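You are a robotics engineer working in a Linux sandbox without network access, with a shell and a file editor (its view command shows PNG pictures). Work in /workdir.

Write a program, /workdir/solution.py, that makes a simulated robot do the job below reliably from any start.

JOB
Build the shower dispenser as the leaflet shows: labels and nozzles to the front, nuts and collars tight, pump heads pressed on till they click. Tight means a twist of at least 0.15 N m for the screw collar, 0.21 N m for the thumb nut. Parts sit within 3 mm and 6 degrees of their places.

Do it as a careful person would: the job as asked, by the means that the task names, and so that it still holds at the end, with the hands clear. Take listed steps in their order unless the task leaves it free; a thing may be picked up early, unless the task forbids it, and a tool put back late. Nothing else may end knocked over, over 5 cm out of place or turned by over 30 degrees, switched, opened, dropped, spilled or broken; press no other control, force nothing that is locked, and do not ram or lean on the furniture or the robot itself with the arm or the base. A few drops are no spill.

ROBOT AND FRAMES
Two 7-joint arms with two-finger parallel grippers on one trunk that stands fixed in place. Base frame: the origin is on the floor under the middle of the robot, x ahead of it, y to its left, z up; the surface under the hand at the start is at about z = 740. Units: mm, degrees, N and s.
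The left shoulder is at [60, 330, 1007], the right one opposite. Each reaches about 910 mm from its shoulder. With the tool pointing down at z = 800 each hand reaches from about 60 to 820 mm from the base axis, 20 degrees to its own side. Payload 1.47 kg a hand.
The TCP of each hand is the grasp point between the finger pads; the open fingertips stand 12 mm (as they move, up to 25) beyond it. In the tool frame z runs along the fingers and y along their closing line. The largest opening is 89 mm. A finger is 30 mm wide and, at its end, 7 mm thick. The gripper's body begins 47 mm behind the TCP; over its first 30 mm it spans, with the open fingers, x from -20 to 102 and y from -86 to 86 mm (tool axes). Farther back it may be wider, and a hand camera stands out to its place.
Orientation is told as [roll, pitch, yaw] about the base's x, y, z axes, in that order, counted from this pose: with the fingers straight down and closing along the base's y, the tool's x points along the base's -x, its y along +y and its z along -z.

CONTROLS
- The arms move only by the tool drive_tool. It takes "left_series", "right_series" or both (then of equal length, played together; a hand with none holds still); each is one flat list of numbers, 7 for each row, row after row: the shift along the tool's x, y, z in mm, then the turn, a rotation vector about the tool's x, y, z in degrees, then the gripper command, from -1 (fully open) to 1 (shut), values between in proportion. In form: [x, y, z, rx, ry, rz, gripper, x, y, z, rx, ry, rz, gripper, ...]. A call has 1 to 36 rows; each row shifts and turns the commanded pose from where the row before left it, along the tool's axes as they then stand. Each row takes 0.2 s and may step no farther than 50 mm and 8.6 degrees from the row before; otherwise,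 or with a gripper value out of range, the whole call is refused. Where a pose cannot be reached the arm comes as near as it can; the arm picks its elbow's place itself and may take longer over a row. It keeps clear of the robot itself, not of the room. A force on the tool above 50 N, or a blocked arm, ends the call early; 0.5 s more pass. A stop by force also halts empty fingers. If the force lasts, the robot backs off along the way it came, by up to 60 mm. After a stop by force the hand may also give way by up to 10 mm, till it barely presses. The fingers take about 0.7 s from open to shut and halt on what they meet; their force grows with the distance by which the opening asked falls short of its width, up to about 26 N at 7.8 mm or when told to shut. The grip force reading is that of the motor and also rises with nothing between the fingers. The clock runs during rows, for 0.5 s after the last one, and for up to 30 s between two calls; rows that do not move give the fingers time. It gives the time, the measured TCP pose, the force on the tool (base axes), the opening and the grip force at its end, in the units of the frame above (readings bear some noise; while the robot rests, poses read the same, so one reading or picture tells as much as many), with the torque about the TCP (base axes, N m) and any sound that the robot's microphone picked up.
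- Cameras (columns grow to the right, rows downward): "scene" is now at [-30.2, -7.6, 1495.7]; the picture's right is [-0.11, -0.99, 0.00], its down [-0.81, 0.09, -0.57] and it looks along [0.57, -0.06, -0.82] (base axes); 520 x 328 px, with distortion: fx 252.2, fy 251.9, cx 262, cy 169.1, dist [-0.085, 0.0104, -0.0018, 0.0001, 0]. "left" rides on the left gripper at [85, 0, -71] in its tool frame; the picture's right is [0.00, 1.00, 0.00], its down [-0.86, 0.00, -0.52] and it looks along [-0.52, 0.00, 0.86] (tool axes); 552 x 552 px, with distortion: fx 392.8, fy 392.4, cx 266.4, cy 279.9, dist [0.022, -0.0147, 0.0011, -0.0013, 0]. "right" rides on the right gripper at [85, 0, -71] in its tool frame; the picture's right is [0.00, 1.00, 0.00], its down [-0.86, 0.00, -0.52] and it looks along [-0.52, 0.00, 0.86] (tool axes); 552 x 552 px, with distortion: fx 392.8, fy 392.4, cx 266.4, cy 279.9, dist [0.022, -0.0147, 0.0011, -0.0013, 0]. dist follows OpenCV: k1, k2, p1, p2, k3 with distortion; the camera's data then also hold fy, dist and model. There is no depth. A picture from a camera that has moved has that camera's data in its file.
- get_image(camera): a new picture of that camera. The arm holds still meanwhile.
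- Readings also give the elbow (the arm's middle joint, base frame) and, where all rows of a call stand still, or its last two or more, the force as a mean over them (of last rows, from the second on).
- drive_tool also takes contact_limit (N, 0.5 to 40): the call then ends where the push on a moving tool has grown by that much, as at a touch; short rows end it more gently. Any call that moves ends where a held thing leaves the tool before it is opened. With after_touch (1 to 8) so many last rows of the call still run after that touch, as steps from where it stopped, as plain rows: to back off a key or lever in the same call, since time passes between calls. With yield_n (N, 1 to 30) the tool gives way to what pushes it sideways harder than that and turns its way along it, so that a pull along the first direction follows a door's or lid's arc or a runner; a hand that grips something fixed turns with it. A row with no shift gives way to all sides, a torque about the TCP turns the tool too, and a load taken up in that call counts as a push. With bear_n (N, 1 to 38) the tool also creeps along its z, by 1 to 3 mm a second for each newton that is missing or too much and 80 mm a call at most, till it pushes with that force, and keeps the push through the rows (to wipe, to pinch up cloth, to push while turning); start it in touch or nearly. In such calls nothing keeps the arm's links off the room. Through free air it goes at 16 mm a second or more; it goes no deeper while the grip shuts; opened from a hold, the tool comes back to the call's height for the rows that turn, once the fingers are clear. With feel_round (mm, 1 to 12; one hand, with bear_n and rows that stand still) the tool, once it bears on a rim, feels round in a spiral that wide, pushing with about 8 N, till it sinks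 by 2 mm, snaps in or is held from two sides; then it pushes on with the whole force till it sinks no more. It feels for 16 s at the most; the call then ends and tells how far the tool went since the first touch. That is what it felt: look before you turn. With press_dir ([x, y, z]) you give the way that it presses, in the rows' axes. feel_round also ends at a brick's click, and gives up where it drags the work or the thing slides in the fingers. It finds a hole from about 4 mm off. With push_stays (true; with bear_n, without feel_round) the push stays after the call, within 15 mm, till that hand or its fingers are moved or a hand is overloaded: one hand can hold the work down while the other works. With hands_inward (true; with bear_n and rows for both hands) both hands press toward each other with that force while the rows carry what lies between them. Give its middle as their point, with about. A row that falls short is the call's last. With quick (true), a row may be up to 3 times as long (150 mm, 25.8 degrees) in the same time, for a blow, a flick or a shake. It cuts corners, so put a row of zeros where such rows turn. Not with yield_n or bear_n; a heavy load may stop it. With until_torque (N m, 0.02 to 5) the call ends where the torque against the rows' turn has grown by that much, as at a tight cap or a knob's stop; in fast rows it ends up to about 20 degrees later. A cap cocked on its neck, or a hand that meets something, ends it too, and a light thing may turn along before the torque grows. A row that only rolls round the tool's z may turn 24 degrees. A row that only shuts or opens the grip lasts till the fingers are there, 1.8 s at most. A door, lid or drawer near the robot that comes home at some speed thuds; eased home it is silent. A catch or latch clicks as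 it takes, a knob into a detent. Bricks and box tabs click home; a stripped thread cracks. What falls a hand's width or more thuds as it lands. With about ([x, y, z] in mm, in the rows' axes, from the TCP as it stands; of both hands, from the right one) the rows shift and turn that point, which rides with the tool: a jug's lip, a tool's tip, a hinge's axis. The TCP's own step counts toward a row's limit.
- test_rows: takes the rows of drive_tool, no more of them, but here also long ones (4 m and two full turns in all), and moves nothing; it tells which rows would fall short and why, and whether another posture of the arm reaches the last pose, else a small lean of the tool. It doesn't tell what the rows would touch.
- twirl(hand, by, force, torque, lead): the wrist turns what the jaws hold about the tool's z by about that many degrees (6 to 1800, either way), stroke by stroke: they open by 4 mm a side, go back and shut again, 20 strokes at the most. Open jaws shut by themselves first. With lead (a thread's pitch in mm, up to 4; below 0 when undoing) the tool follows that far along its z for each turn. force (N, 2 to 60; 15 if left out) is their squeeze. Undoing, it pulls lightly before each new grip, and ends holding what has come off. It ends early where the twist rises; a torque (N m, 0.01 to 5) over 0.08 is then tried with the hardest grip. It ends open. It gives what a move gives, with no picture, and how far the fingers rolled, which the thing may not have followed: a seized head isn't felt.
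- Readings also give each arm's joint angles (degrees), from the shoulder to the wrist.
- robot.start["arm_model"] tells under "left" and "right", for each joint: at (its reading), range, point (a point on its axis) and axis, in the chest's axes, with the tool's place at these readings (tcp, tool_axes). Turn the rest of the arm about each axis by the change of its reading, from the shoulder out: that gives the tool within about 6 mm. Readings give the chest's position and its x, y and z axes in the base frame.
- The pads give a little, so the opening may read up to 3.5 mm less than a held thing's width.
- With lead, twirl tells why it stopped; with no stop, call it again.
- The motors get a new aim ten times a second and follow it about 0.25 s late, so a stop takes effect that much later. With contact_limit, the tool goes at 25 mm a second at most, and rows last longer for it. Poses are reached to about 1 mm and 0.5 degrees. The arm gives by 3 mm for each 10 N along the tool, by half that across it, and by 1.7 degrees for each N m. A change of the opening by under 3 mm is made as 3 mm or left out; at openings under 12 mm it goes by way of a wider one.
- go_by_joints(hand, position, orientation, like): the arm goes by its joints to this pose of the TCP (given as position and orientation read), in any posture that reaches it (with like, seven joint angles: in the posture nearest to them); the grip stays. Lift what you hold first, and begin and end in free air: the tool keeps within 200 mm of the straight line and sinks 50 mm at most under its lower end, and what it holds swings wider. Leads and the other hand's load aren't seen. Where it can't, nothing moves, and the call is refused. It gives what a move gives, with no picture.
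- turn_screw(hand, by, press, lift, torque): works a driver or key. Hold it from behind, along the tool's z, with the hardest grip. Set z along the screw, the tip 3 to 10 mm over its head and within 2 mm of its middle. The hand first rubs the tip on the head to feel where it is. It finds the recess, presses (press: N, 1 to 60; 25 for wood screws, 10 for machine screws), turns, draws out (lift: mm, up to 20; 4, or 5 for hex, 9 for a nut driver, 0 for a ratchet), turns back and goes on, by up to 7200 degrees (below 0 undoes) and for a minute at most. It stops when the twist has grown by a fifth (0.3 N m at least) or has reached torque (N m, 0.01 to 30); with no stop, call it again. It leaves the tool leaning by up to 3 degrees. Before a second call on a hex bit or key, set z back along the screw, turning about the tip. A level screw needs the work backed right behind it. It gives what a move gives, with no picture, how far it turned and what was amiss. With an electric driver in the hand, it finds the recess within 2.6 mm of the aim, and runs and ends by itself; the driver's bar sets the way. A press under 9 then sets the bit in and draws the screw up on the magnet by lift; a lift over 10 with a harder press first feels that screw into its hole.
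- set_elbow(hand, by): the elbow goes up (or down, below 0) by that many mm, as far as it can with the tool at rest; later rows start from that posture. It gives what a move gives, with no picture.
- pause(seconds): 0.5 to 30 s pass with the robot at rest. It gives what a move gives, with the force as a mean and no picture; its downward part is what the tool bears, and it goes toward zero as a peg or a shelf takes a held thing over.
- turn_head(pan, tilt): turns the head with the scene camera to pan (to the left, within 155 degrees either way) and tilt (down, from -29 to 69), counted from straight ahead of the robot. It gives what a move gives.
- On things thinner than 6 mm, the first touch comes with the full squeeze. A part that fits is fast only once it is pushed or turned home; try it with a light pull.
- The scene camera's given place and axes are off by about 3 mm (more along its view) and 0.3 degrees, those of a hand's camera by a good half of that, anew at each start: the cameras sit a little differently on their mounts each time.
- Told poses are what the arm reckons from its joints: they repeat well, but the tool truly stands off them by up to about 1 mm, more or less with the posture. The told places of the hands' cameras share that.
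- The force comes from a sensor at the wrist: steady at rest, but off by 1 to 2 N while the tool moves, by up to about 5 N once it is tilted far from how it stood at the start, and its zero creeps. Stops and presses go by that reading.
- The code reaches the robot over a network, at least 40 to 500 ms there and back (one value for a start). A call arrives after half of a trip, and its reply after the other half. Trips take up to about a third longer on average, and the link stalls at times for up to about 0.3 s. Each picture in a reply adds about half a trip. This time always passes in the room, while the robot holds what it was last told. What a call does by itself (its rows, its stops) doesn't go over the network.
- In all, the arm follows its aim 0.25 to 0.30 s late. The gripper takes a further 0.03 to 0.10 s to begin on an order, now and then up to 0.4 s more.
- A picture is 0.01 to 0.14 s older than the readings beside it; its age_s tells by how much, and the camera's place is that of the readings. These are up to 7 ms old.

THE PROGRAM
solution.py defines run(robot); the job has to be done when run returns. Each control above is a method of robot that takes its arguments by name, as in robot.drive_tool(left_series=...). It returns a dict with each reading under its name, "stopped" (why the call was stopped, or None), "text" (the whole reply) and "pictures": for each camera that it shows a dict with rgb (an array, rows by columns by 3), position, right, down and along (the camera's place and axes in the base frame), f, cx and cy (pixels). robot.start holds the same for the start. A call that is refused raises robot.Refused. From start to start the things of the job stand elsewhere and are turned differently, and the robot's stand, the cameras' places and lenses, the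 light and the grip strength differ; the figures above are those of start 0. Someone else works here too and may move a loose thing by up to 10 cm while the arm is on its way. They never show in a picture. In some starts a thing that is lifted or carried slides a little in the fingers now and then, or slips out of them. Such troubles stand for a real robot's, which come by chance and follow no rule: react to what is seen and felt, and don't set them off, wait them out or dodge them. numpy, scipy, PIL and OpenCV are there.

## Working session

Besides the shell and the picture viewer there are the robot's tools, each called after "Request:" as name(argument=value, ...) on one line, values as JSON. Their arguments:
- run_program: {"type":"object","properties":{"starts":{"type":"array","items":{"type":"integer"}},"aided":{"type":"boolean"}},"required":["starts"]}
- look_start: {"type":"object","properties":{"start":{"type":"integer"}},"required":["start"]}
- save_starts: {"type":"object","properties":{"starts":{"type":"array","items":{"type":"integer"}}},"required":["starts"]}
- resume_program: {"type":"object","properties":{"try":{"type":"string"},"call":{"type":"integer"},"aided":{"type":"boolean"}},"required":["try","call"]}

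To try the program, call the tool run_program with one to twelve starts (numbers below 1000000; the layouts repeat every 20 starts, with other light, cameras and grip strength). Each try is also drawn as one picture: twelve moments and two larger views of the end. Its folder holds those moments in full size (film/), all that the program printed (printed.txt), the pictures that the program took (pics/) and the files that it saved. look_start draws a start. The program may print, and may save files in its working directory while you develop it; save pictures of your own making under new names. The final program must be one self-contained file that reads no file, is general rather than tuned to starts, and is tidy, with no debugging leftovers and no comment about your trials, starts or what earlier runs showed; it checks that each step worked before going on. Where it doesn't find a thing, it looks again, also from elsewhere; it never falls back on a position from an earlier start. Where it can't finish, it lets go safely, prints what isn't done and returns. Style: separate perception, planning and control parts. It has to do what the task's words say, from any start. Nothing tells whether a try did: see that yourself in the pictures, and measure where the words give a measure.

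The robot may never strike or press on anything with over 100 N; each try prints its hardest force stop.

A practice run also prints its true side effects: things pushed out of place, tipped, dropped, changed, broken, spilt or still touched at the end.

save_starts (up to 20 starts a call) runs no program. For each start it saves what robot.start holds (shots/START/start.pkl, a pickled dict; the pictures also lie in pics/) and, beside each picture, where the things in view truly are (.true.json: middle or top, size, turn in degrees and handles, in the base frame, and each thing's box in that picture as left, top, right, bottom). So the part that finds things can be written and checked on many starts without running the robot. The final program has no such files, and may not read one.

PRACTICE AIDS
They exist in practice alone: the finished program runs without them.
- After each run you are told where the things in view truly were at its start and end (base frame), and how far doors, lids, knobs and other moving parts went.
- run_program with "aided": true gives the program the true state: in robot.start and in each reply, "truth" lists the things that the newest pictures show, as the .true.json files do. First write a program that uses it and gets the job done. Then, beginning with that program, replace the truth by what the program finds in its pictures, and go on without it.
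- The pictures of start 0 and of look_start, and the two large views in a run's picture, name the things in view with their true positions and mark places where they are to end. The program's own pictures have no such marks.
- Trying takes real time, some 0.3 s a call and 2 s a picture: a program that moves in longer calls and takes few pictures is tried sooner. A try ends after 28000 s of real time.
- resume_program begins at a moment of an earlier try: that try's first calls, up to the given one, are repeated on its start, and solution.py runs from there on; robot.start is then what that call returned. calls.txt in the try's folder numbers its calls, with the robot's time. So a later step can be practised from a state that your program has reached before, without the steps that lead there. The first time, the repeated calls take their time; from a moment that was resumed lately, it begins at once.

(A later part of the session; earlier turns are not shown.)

```bash
cd /workdir; wc -l src/*.py; cat src/a_geometry.py src/b_models.py
```

```text
  211 src/a_geometry.py
  296 src/b_models.py
  587 src/c_perception.py
  302 src/d_planning.py
  157 src/e_control.py
  441 src/f_job.py
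 1994 total
"""Builds the shower dispenser of the leaflet with two arms and their hand cameras.

The parts of this file: geometry, the models of the things and of the hand, perception, planning,
control, and the job itself. Lengths are in mm, angles in degrees, poses are 4x4 frames.
"""
import collections
import copy
import functools
import itertools
from dataclasses import dataclass, field, replace

import cv2
import numpy as np
from numpy.linalg import inv, norm
from scipy.spatial import ConvexHull, cKDTree
from scipy.spatial.transform import Rotation

TABLE = 740.0
SIDE = {"left": 1, "right": -1}


class Trouble(Exception):
    """A step did not go as it should."""


# ======================================================================================
# Geometry
# ======================================================================================

def frame(position=(0, 0, 0), turn=(0, 0, 0)):
    """The pose at a position, turned by a rotation vector."""
    pose = np.eye(4)
    pose[:3, :3] = Rotation.from_rotvec(turn, degrees=True).as_matrix()
    pose[:3, 3] = position
    return pose


def tool_frame(position, roll=0.0, pitch=0.0, yaw=0.0):
    """The tool's pose, counted as the robot counts it."""
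    pose = frame(position)
    turned = Rotation.from_euler("xyz", (roll, pitch, yaw), degrees=True).as_matrix()
    pose[:3, :3] = turned @ np.diag([-1.0, 1.0, -1.0])
    return pose


def apply(pose, points):
    return np.asarray(points, float) @ pose[:3, :3].T + pose[:3, 3]


def raised(pose, by):
    return frame((0, 0, by)) @ pose


def turn_of(pose):
    return Rotation.from_matrix(pose[:3, :3]).as_rotvec(degrees=True)


def heading(vector):
    return float(np.degrees(np.arctan2(vector[1], vector[0])))


def wrapped(angle, period=360.0):
    return (angle + period / 2) % period - period / 2


def unit(vectors):
    return vectors / (norm(vectors, axis=-1, keepdims=True) + 1e-12)


def grid(*spans):
    return np.array(list(itertools.product(*spans)), float)


def gap_between(a, b):
    """The distance and the angle between two poses."""
    return norm(a[:3, 3] - b[:3, 3]), norm(turn_of(inv(a) @ b))


def line(start, end, outward, polarity=0, step=2.0):
    """Rows of (point, tangent, outward, polarity) along an edge. Polarity 1: brighter outward."""
    start, end = np.array(start, float), np.array(end, float)
    count = max(2, int(norm(end - start) / step))
    along = (np.arange(count)[:, None] + 0.5) / count
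    rest = np.tile([*unit(end - start), *outward, polarity], (count, 1))
    return np.c_[start + along * (end - start), rest]


def ring(radius, centre, polarity=0, count=20):
    """Edge rows round a level circle."""
    angle = np.arange(count) * 2 * np.pi / count
    out = np.c_[np.cos(angle), np.sin(angle), np.zeros(count)]
    return np.c_[out * radius + centre, np.cross((0, 0, 1), out), out, np.full(count, polarity)]


class Hull:
    """A convex body, given by its corners."""

    def __init__(self, corners):
        self.corners = np.array(corners, float)
        self.planes = np.unique(ConvexHull(self.corners).equations.round(4), axis=0)
        self.low, self.high = self.corners.min(0), self.corners.max(0)

    def distance(self, points):
        """How far the points are outside the body (never too much); below zero inside."""
        return (points @ self.planes[:, :3].T + self.planes[:, 3]).max(1)

    def hides(self, eye, points, margin):
        """Which of the points the body, grown by the margin, hides from the eye."""
        start = self.planes[:, :3] @ eye + self.planes[:, 3] - margin
        slope = (points - eye) @ self.planes[:, :3].T
        crossing = -start / np.where(np.abs(slope) < 1e-9, 1e-9, slope)
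        enters = np.where(slope <= -1e-9, crossing, 0).max(1)
        leaves = np.where(slope > -1e-9, crossing, 1).min(1)
        return np.maximum(enters, 0) < np.minimum(leaves, 1)


class Solid(Hull):
    """A rounded rectangle (or a circle) drawn upward through levels of (inset, z)."""

    def __init__(self, half, radius, levels, tone, at=None, creases=(), step=2.5):
        self.radius, self.tone, self.creases, self.step = radius, tone, creases, step
        self.levels = np.array(levels, float)
        self.at = np.eye(4) if at is None else at
        self.inner = np.array([half[0] - radius, half[1] - radius, 0.0])
        self.core, self.out = self.outline(step)
        core, out = self.outline(max(radius / 3, 3.0), corners_only=True)
        rims = [core + (radius - inset) * out + (0, 0, z) for inset, z in self.levels]
        super().__init__(apply(self.at, np.vstack(rims)))
        self.skin, self.normals = self.surface()

    def outline(self, step, corners_only=False):
        """Points of the inner rectangle and the directions out to the outline, in order."""
        core, out = [], []
        count = int(np.clip(np.pi / 2 * self.radius / step, 3, 10))
        signs = np.array([(1, 1, 0), (-1, 1, 0), (-1, -1, 0), (1, -1, 0), (1, 1, 0)])
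        for k in range(4):
            corner, onward = signs[k] * self.inner, (signs[k + 1] - signs[k]) * self.inner
            angles = (k + np.arange(count + 1) / count) * np.pi / 2
            directions = np.c_[np.cos(angles), np.sin(angles), 0 * angles]
            core += [corner] * count
            out += list(directions[:-1])
            if norm(onward) > 0:
                pieces = 1 if corners_only else int(np.ceil(norm(onward) / step))
                core += [corner + onward * i / pieces for i in range(pieces)]
                out += [directions[-1]] * pieces
        return np.array(core), np.array(out)

    def face_normals(self, out):
        """The normals of the bottom, of each band and of the top, for each outline point."""
        bands = [unit(out * dz + (0, 0, inset)) for inset, dz in np.diff(self.levels, axis=0)]
        return [np.tile((0, 0, -1.0), (len(out), 1)), *bands, np.tile((0, 0, 1.0), (len(out), 1))]

    def surface(self):
        """Points all over the surface, with their normals."""
        step = max(self.step, 3.5)
        core, out = self.outline(step)
        faces, points, normals = self.face_normals(out), [], []
        for low, high, normal in zip(self.levels, self.levels[1:], faces[1:]):
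            for inset, z in np.linspace(low, high, int(np.ceil((high[1] - low[1]) / step)) + 1):
                points.append(core + (self.radius - inset) * out + (0, 0, z))
                normals.append(normal)
        for (inset, z), normal in ((self.levels[0], faces[0]), (self.levels[-1], faces[-1])):
            spans = [np.linspace(-h, h, int(2 * h / step) + 3) for h in self.inner[:2] + self.radius - inset]
            face = grid(*spans, [z])
            beyond = norm(np.maximum(np.abs(face) - self.inner, 0)[:, :2], axis=1)
            points.append(face[beyond <= max(self.radius - inset - 0.5, 0)])
            normals.append(np.tile(normal[0], (len(points[-1]), 1)))
        return apply(self.at, np.vstack(points)), np.vstack(normals) @ self.at[:3, :3].T

    def edges(self, eye):
        """Edge rows of the silhouette, and of the sharp rims, as the eye sees them."""
        eye = apply(inv(self.at), eye)
        faces, rows = self.face_normals(self.out), [np.zeros((0, 10))]
        tangent = np.cross((0, 0, 1), self.out)
        rims = [self.core + (self.radius - inset) * self.out + (0, 0, z) for inset, z in self.levels]
        for k, rim in enumerate(rims):
            below, above = [((eye - rim) * faces[j]).sum(1) > 0 for j in (k, k + 1)]
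            shown = (below | above) if k in self.creases else (below != above)
            rows.append(np.c_[rim, tangent, faces[k] + faces[k + 1], np.zeros(len(rim))][shown])
            if k + 1 == len(rims) or self.levels[k + 1, 1] - self.levels[k, 1] < 3:
                continue
            facing = ((eye - rim) * faces[k + 1]).sum(1)
            for i in np.flatnonzero((facing > 0) != (np.roll(facing, 1) > 0)):
                share = facing[i] / (facing[i] - facing[i - 1])
                out = unit(self.out[i] + share * (self.out[i - 1] - self.out[i]))
                core = self.core[i] + share * (self.core[i - 1] - self.core[i])
                ends = [core + (self.radius - inset) * out + (0, 0, z) for inset, z in self.levels[k:k + 2]]
                rows.append(line(*ends, out, step=self.step))
        return moved_edges(self.at, np.vstack(rows))


def moved_edges(pose, rows):
    turn = pose[:3, :3].T
    return np.c_[apply(pose, rows[:, :3]), rows[:, 3:6] @ turn, rows[:, 6:9] @ turn, rows[:, 9]]


def cylinder(radius, low, high, tone, bevel=(0, 0), **options):
    levels = [(bevel[0], low), (0, low + bevel[0]), (0, high - bevel[1]), (bevel[1], high)]
    levels = [level for i, level in enumerate(levels) if i == 0 or level != levels[i - 1]]
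    options.setdefault("step", 1.5)
    return Solid((radius, radius), radius, levels, tone, **options)


def block(x, y, z, tone, radius=1.0, **options):
    """A box with rounded upright edges, given by its spans."""
    at = options.pop("at", np.eye(4)) @ frame((np.mean(x), np.mean(y), 0))
    return Solid((np.ptp(x) / 2, np.ptp(y) / 2), radius, [(0, z[0]), (0, z[1])], tone, at, **options)


def box(x, y, z):
    return Hull(grid(x, y, z))


# ======================================================================================
# Models of the hand and of the things
# ======================================================================================

CAMERA_MOUNT = np.array([[0, -0.856357, -0.516384, 85], [1, 0, 0, 0], [0, -0.516384, 0.856357, -71], [0, 0, 0, 1]])
WIDEST = 88.9


def tip_reach(opening):
    """How far the fingertips stand beyond the TCP: they swing on links."""
    return np.sqrt(55 ** 2 - (35.465 - (WIDEST - opening) / 2) ** 2) - 30.14


@functools.lru_cache(maxsize=None)
def finger_hulls(opening):
    """The pads and links of both fingers, in the tool's frame."""
    tip, y = tip_reach(opening), opening / 2
    knuckle_y = np.interp(opening, (0, 26, 44, 89), (53, 66, 73, 88))
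    knuckle_z = -np.interp(opening, (0, 26, 44, 89), (37, 43, 48, 67))
    link = [(y + 1, tip - 38), (y + 15, tip - 32), (y + 20, tip - 40), (knuckle_y, knuckle_z),
            (knuckle_y - 8, knuckle_z - 14), (8, -50), (40, -80)]
    hulls = []
    for side in (1, -1):
        hulls += [box((-15, 15), (side * y, side * (y + 7)), (tip - 11, tip)),
                  box((-15, 15), (side * y, side * (y + 15)), (tip - 40, tip - 10.5)),
                  Hull([(x, side * ly, lz) for x in (-11, 11) for ly, lz in link])]
    return hulls


BODY_HULLS = [Hull([(x, y, z) for y in (-54, 54) for x, z in
                    ((-22, -46), (32, -46), (-38, -90), (38, -90), (-42, -160), (42, -160))]),
              box((-58, -30), (-18, 18), (-120, -80)),
              box((70, 113), (-18, 18), (-100, -62)),
              box((30, 113), (-14, 14), (-165, -95)),
              box((-50, 50), (-50, 50), (-300, -160))]


def finger_edges():
    """The outline of the fully open fingers, as the hand's camera sees it."""
    y, tip = WIDEST / 2, 10.9
    rows = np.vstack([line((-14.6, y, -15), (-14.6, y, 7), (-1, 0, 0), 1, 1),
                      line((-10, y, tip), (10, y, tip), (0, 0, 1), 1, 1),
                      line((15, y + 3, tip), (15, y + 6, tip), (0, 0, 1), 1, 0.5),
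                      line((15.42, y + 7.34, 0), (15.42, y + 7.34, 8), (0, 1, 0), 1, 1),
                      line((15.42, y + 8.19, -17), (15.42, y + 8.19, -7), (0, 1, 0), 1, 1)])
    return np.vstack([rows, rows * [1, -1, 1, 1, -1, 1, 1, -1, 1, 1]])


# A thing's frame has its origin under its middle, z up and -x to its front, as it stands in the
# dispenser. The base's frame has its origin on the table under the middle pocket.

@dataclass(eq=False)
class Grasp:
    hold: np.ndarray    # the tool's pose in the thing's frame
    width: float
    cost: float         # how much worse it is than the best way to hold the thing
    firm: bool = True   # whether it will do for fitting the thing, and not just for moving it


@dataclass(eq=False)
class Rest:
    """A way for a thing to rest on something level."""
    heights: tuple          # where level cuts show it best
    turns: float            # the range of headings that look different from afar
    turn: tuple = (0, 0)    # how it is tipped: about its x, then about the level y
    slack: float = 0.0      # let go leaning by this much, it still ends so; zero if it is never put so
    above: float = 0.0      # how far above the surface it lies
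    pose: np.ndarray = None


@dataclass
class Label:
    """Print on a thing's front."""
    printed: np.ndarray     # points on it
    bare: np.ndarray        # points beside it
    axis: tuple             # quarter turns about this axis leave the thing's shape about the same
    contrast: float         # at least this much of the thing's colour is missing on the print


@dataclass(eq=False)
class Kind:
    name: str
    solids: list
    rests: list                                  # the handiest first
    marks: list = field(default_factory=list)    # (edge rows, normal) of the holes in its faces
    grasps: list = field(default_factory=list)
    period: float = 360.0                        # it fits just as well after this turn
    label: Label = None

    def __post_init__(self):
        self.skin = np.vstack([solid.skin for solid in self.solids])
        self.corners = np.vstack([solid.corners for solid in self.solids])
        self.flesh = np.vstack([solid.skin - solid.normals * min(3, (solid.high - solid.low).min() / 2)
                                for solid in self.solids])[::2]
        self.tone = self.solids[0].tone
        self.centre = (self.skin.min(0) + self.skin.max(0)) / 2
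        self.radius = norm(self.skin - self.centre, axis=1).max()
        self.grasps = sorted(filter(self.allows, self.grasps), key=lambda grasp: grasp.cost)
        self.alike = [frame(turn=(0, 0, yaw)) for yaw in np.arange(0, 360, self.period)]
        for rest in self.rests:
            tipped = frame(turn=(0, rest.turn[1], 0)) @ frame(turn=(rest.turn[0], 0, 0)) @ frame(-self.centre)
            rest.pose = raised(tipped, rest.above - apply(tipped, self.corners)[:, 2].min())

    def allows(self, grasp):
        """Whether the hand touches the thing with both of its pads, and with nothing else."""
        points = apply(inv(grasp.hold), self.skin)
        between = points[(np.abs(points[:, 0]) < 14.5) & (points[:, 2] < tip_reach(grasp.width) - 0.5), 1]
        if not len(between) or min(between.max(), -between.min()) < grasp.width / 2 - 1:
            return False
        return all(hull.distance(points).min() > 0 for hull in finger_hulls(round(grasp.width + 1.5)) + BODY_HULLS)


@dataclass(eq=False)
class Thing:
    kind: Kind
    pose: np.ndarray
    front_known: bool = False

    @property
    def centre(self):
        return apply(self.pose, self.kind.centre)

    @property
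    def foot(self):
        return apply(self.pose, self.kind.corners)[:, 2].min()

    @property
    def lean(self):
        return np.degrees(np.arccos(np.clip(self.pose[2, 2], -1, 1)))


UP, DOWN = (0, 0, 1), (0, 0, -1)
ROUND = 15.0
COLOURS = {"orange": 68.0, "green": 0.0, "blue": -68.0}    # each product's y on the base
POSTS = (122.0, -122.0)
BASE_TOP = 22.0


def both_ways(*values):
    return sorted({sign * value for value in values for sign in (1, -1)})


TILTS = both_ways(0, 15, 30, 45, 55)
FALLEN = {"tilts": both_ways(70, 90, 110, 125, 135, 147, 160) + [180], "shifts": both_ways(0, 5, 9, 12), "firm": False}


def grasps(width, contact, depths, yaws=(0,), tilts=TILTS, shifts=(0, -5, 5, -9, 9), cost=0.0, firm=True):
    """Grasps with the pads on a point: tilted about it, shifted along their width, reaching a depth past it."""
    found = []
    for depth, yaw, tilt, shift in itertools.product(depths, yaws, tilts, shifts):
        hold = tool_frame(contact, 0, tilt, yaw) @ frame((shift, 0, depth - tip_reach(width)))
        total = cost + min(abs(tilt), 55) / 8 + abs(shift) / 3 + (max(depths) - depth) / 1.5
        found.append(Grasp(hold, width, total, firm))
    return found


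def base_kind():
    solids = [block((-66.3, 42), (-144, 144), (0, 22), "dark", 5, step=5),
              block((37.5, 41), (-133.5, 133.5), (22, 68), "other", step=5)]
    edges = []
    for y in POSTS:
        solids += [cylinder(7, 22, 106.5, "other", at=frame((0, y, 0)), step=3),
                   cylinder(3, 106.5, 126, "other", at=frame((0, y, 0)))]
        edges.append(ring(3.9, (-49.5, np.sign(y) * 129, 22.8), -1, 12))
    for y in COLOURS.values():
        edges += [line((-50.5, y - 20, 22), (-50.5, y + 20, 22), (-1, 0, 0), 1, 3),
                  line((-45.5, y - 20, 21.3), (-45.5, y + 20, 21.3), (1, 0, 0), 1, 3)]
        for side in (-1, 1):
            edges += [line((-49.5, y + side * 21.75, 22), (-46.5, y + side * 21.75, 22), (0, side, 0), 1, 1),
                      line((-18, y + side * 23.8, 21.5), (18, y + side * 23.8, 21.5), (0, side, 0), 1, 4)]
    return Kind("base", solids, [Rest((12,), 50)], [(np.vstack(edges), UP)])


def leaflet_kind():
    board = block((0, 3), (-210, 210), (0, 302), "paper", at=frame((0, 0, 1.5), (0, 30, 0)), step=8)
    foot = block((-3, 188), (-210, 210), (0, 2), "other", step=14)
    return Kind("leaflet", [board, foot], [Rest((1,), 70)])


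def bottle_kind(colour):
    body = Solid((23, 23), 4, [(1, 0), (0, 1), (0, 96.5), (3.5, 100)], colour, step=3)
    neck = cylinder(12, 100, 122, colour, (0, 0.7), step=2)
    rests = [Rest((5, 94), 90, slack=8), Rest((23, 40), 360, (0, 90), 5)]
    label = Label(grid([-23], np.linspace(-13, 13, 7), np.linspace(53, 83, 7)),
                  grid([-23], np.linspace(-16, 16, 7), (30, 36, 42, 92, 94)), UP, 0.8)
    holds = (grasps(46, (0, 0, 86), (10,), (0, 90, 180, 270), shifts=(0, -7, 7))
             + grasps(46, (0, 0, 52), (8,), (0, 90, 180, 270), (90, -90), (0, -25, 25), firm=False))
    return Kind(colour + " bottle", [body, neck], rests, [(ring(6.6, (0, 0, 122), 1), UP)], holds, label=label)


def bar_kind():
    holes = [ring(13.5, (0, y, 5), 0, 28) for y in COLOURS.values()] + [ring(3.8, (0, y, 5), 0, 12) for y in POSTS]
    holds = (grasps(40, (0, 0, 2.5), (6.5, 1.6), (90,), (0,), (0,))
             + grasps(40, (0, 0, 2.5), (1.6,), (90,), both_ways(10), both_ways(9), 6))
    return Kind("locking bar", [block((-20, 20), (-137, 137), (0, 5), "pale", 5, step=4)],
                [Rest((14,), 180, above=11.8), Rest((3,), 180, slack=1)], [(np.vstack(holes), UP)], holds, 180)


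def nut_kind():
    solids = [cylinder(13.8, 4, 14, "brass", (0.3, 0.3)), cylinder(7, 0, 4, "brass", creases=(0,))]
    rests = [Rest((10,), 0, slack=25), Rest((14,), 180, (0, 90), 8), Rest((6,), 0, (0, 180), 5)]
    marks = [(ring(3.3, (0, 0, 14), 1, 12), UP), (ring(3.3, (0, 0, 0), 1, 12), DOWN)]
    holds = grasps(27.4, (0, 0, 9), (4.5, 3)) + grasps(27.4, (0, 0, 8), (6, 4, 2), **FALLEN)
    return Kind("thumb nut", solids, rests, marks, holds, ROUND)


def insert_kind():
    solids = [cylinder(11.5, 93.5, 95, "pale"), cylinder(7, 95, 108.5, "pale", (0, 1.2)),
              cylinder(4, 108.5, 128, "pale", (0, 0.7), creases=(2,)), cylinder(6, 62, 93.5, "pale"),
              cylinder(2.5, 0, 62, "pale")]
    holds = grasps(8, (0, 0, 120), (8.5, 6, 4)) + grasps(12, (0, 0, 75), (5,), tilts=both_ways(70, 90, 110), firm=False)
    return Kind("pump insert", solids, [Rest((6, 12), 360, (0, 84.5), 6)], [], holds, ROUND)


def collar_kind():
    rests = [Rest((12,), 0, slack=25), Rest((16,), 180, (0, 90), 12), Rest((12,), 0, (0, 180), 5)]
    marks = [(ring(7.6, (0, 0, 16)), UP), (ring(12.7, (0, 0, 0)), DOWN)]
    holds = grasps(32.5, (0, 0, 9), (5,)) + grasps(32.5, (0, 0, 7), (6, 4), **FALLEN)
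    return Kind("screw collar", [cylinder(16.3, 0, 16, "dark", (0.3, 0.7))], rests, marks, holds, ROUND)


def head_kind():
    nozzle = frame((0, 0, 13.4), (0, -90, 0))
    spout = nozzle @ frame((0, 0, 26), (0, -28, 0))
    solids = [cylinder(11, 0, 18.5, "chrome", (0, 2), creases=(1, 2)),
              cylinder(3.3, 11, 27, "chrome", at=nozzle), cylinder(3.1, 0, 7, "chrome", at=spout)]
    rests = [Rest((13, 18), 360, slack=33), *(Rest((9, 19), 360, (side, -14), 10) for side in (90, -90)),
             Rest((19,), 360, (0, 90), 18), Rest((8, 18), 360, (180, 0), 5)]
    holds = (grasps(22, (0, 0, 9.5), (6, 4), (0, 180))
             + grasps(22, (0, 0, 9.5), (6, 4), (-15, 15, 165, 195), TILTS[1:-1], cost=1.5)
             + grasps(22, (0, 0, 7), (6, 3), (0, 180), **FALLEN)
             + grasps(6.6, (-27, 0, 12), (4,), (0, 180), [*TILTS[1:-1], 180], (0, -4, 4), 9, False)
             + grasps(44.6, (-11.3, 0, 12.8), (4.4,), (90, 270), both_ways(0, 20, 40, 180), both_ways(0, 5, 9), 10, False))
    for side in (1, -1):
        holds += grasps(43.7, (-12.25, -side * 3.75, 12.5), (3.2, 2.3), (90 - side * 14, 270 - side * 14),
                        both_ways(60, 75, 90, 105, 120), both_ways(0, 6, 11.5, 12.6), 4, False)
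    return Kind("pump head", solids, rests, [(ring(4.2, (0, 0, 0), 1, 12), DOWN)], holds)


def tag_kind(colour):
    plate = Solid((1.8, 21), 1, [(0.5, 0), (0, 0.5), (0, 39.7), (0.15, 39.9)], colour, creases=(2, 3), step=2)
    across = np.linspace(-15, 15, 21)
    label = Label(grid([-2], across, (26, 27, 28, 29)), grid([-2], across, (20, 21, 34, 35)), (1, 0, 0), 0.25)
    holds = (grasps(42, (0, 0, 34), (7, 4), (0,), (-40, -32, -25, 35, 45, 55), (0, -5, 5))
             + grasps(42, (-0.9, 0, 38), (0,), (0,), (75, 67, 58), (-15,), 2)
             + grasps(42, (-0.9, 0, 20), (0,), (0,), (90,), both_ways(0, 12, 24), 8, False)
             + grasps(42, (0, 0, 20), (4,), (0,), (30, 50, 70, 110), both_ways(0, 8, 16), 8, False))
    return Kind(colour + " tag", [plate], [Rest((2,), 90, (0, 90), 40)], [], holds, 180, label)


BASE, LEAFLET, BAR = base_kind(), leaflet_kind(), bar_kind()
NUT, INSERT, COLLAR, HEAD = nut_kind(), insert_kind(), collar_kind(), head_kind()
BOTTLES = {colour: bottle_kind(colour) for colour in COLOURS}
TAGS = {colour: tag_kind(colour) for colour in COLOURS}
STAND = Kind("stand of the inserts", [block((-27, 27), (-79, 79), (0, 104), "wood", 2, step=5)],
             [Rest((5, 98), 180)])
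RACK = Kind("rack of the tags", [block((-18, 18), (-87, 87), (0, 19), "wood", 2, step=4)], [Rest((10,), 180)])
BAR_REST = Kind("rest of the bar", [block((-25, 25), (y - 5, y + 5), (0, 11.5), "wood", step=3) for y in (-96.5, 96.5)]
                + [block((-6, 6), (-91, 91), (0, 3), "wood", step=3)], [])
HOLDERS = {INSERT: (STAND, 11.5), **{tag: (RACK, 5.0) for tag in TAGS.values()}}    # with the height in them
HOLDER_PLACES = (-55.0, 0.0, 55.0)
STOCK = {**dict.fromkeys([BASE, LEAFLET, STAND, RACK, *BOTTLES.values()], 1), INSERT: 3,
         **dict.fromkeys([*TAGS.values(), BAR], 1), NUT: 2, COLLAR: 3, HEAD: 3}             # the large things first


@dataclass(eq=False)
class Step:
    """One part's place in the dispenser."""
    name: str
    kind: Kind
    seat: tuple             # in the base's frame
    entry: float            # this far above its seat, the part first meets what it goes on
    loose: float = 0.0      # this far above its seat, it is let go, screwed or pressed
    on: "Step" = None       # the part that it is centred on, if not the base
    lead: float = 0.0       # the pitch of its thread
    torque: float = 0.0
    clicks: bool = False
    slack: float = 4.0      # it has gone in if it is less than this above where it is let go
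    part: Thing = None      # the part, once it is in place


def leaflet_steps():
    """The steps of the leaflet, in their order."""
    bottles = [Step(f"{c} bottle", BOTTLES[c], (0, y, 6), 16) for c, y in COLOURS.items()]
    bar = Step("locking bar", BAR, (0, 0, 106.5), 21.5, 6)
    nuts = [Step(f"{side} thumb nut", NUT, (0, y, 111.5), 14.5, 6.3, lead=1.0, torque=0.3)
            for side, y in zip(SIDE, POSTS)]
    inserts = [Step(f"insert of the {b.name}", INSERT, (0, b.seat[1], 34.5), 93.5, on=b) for b in bottles]
    collars = [Step(f"collar of the {b.name}", COLLAR, (0, b.seat[1], 117), 45.5, 5.8, b, 3.0, 0.22, slack=2.2)
               for b in bottles]
    heads = [Step(f"head of the {b.name}", HEAD, (0, b.seat[1], 154), 8.5, on=insert, clicks=True)
             for b, insert in zip(bottles, inserts)]
    tags = [Step(f"{c} tag", TAGS[c], (-48, y, 6), 16, 5) for c, y in COLOURS.items()]
    return [*bottles, bar, *nuts, *inserts, *collars, *heads, *tags]
```

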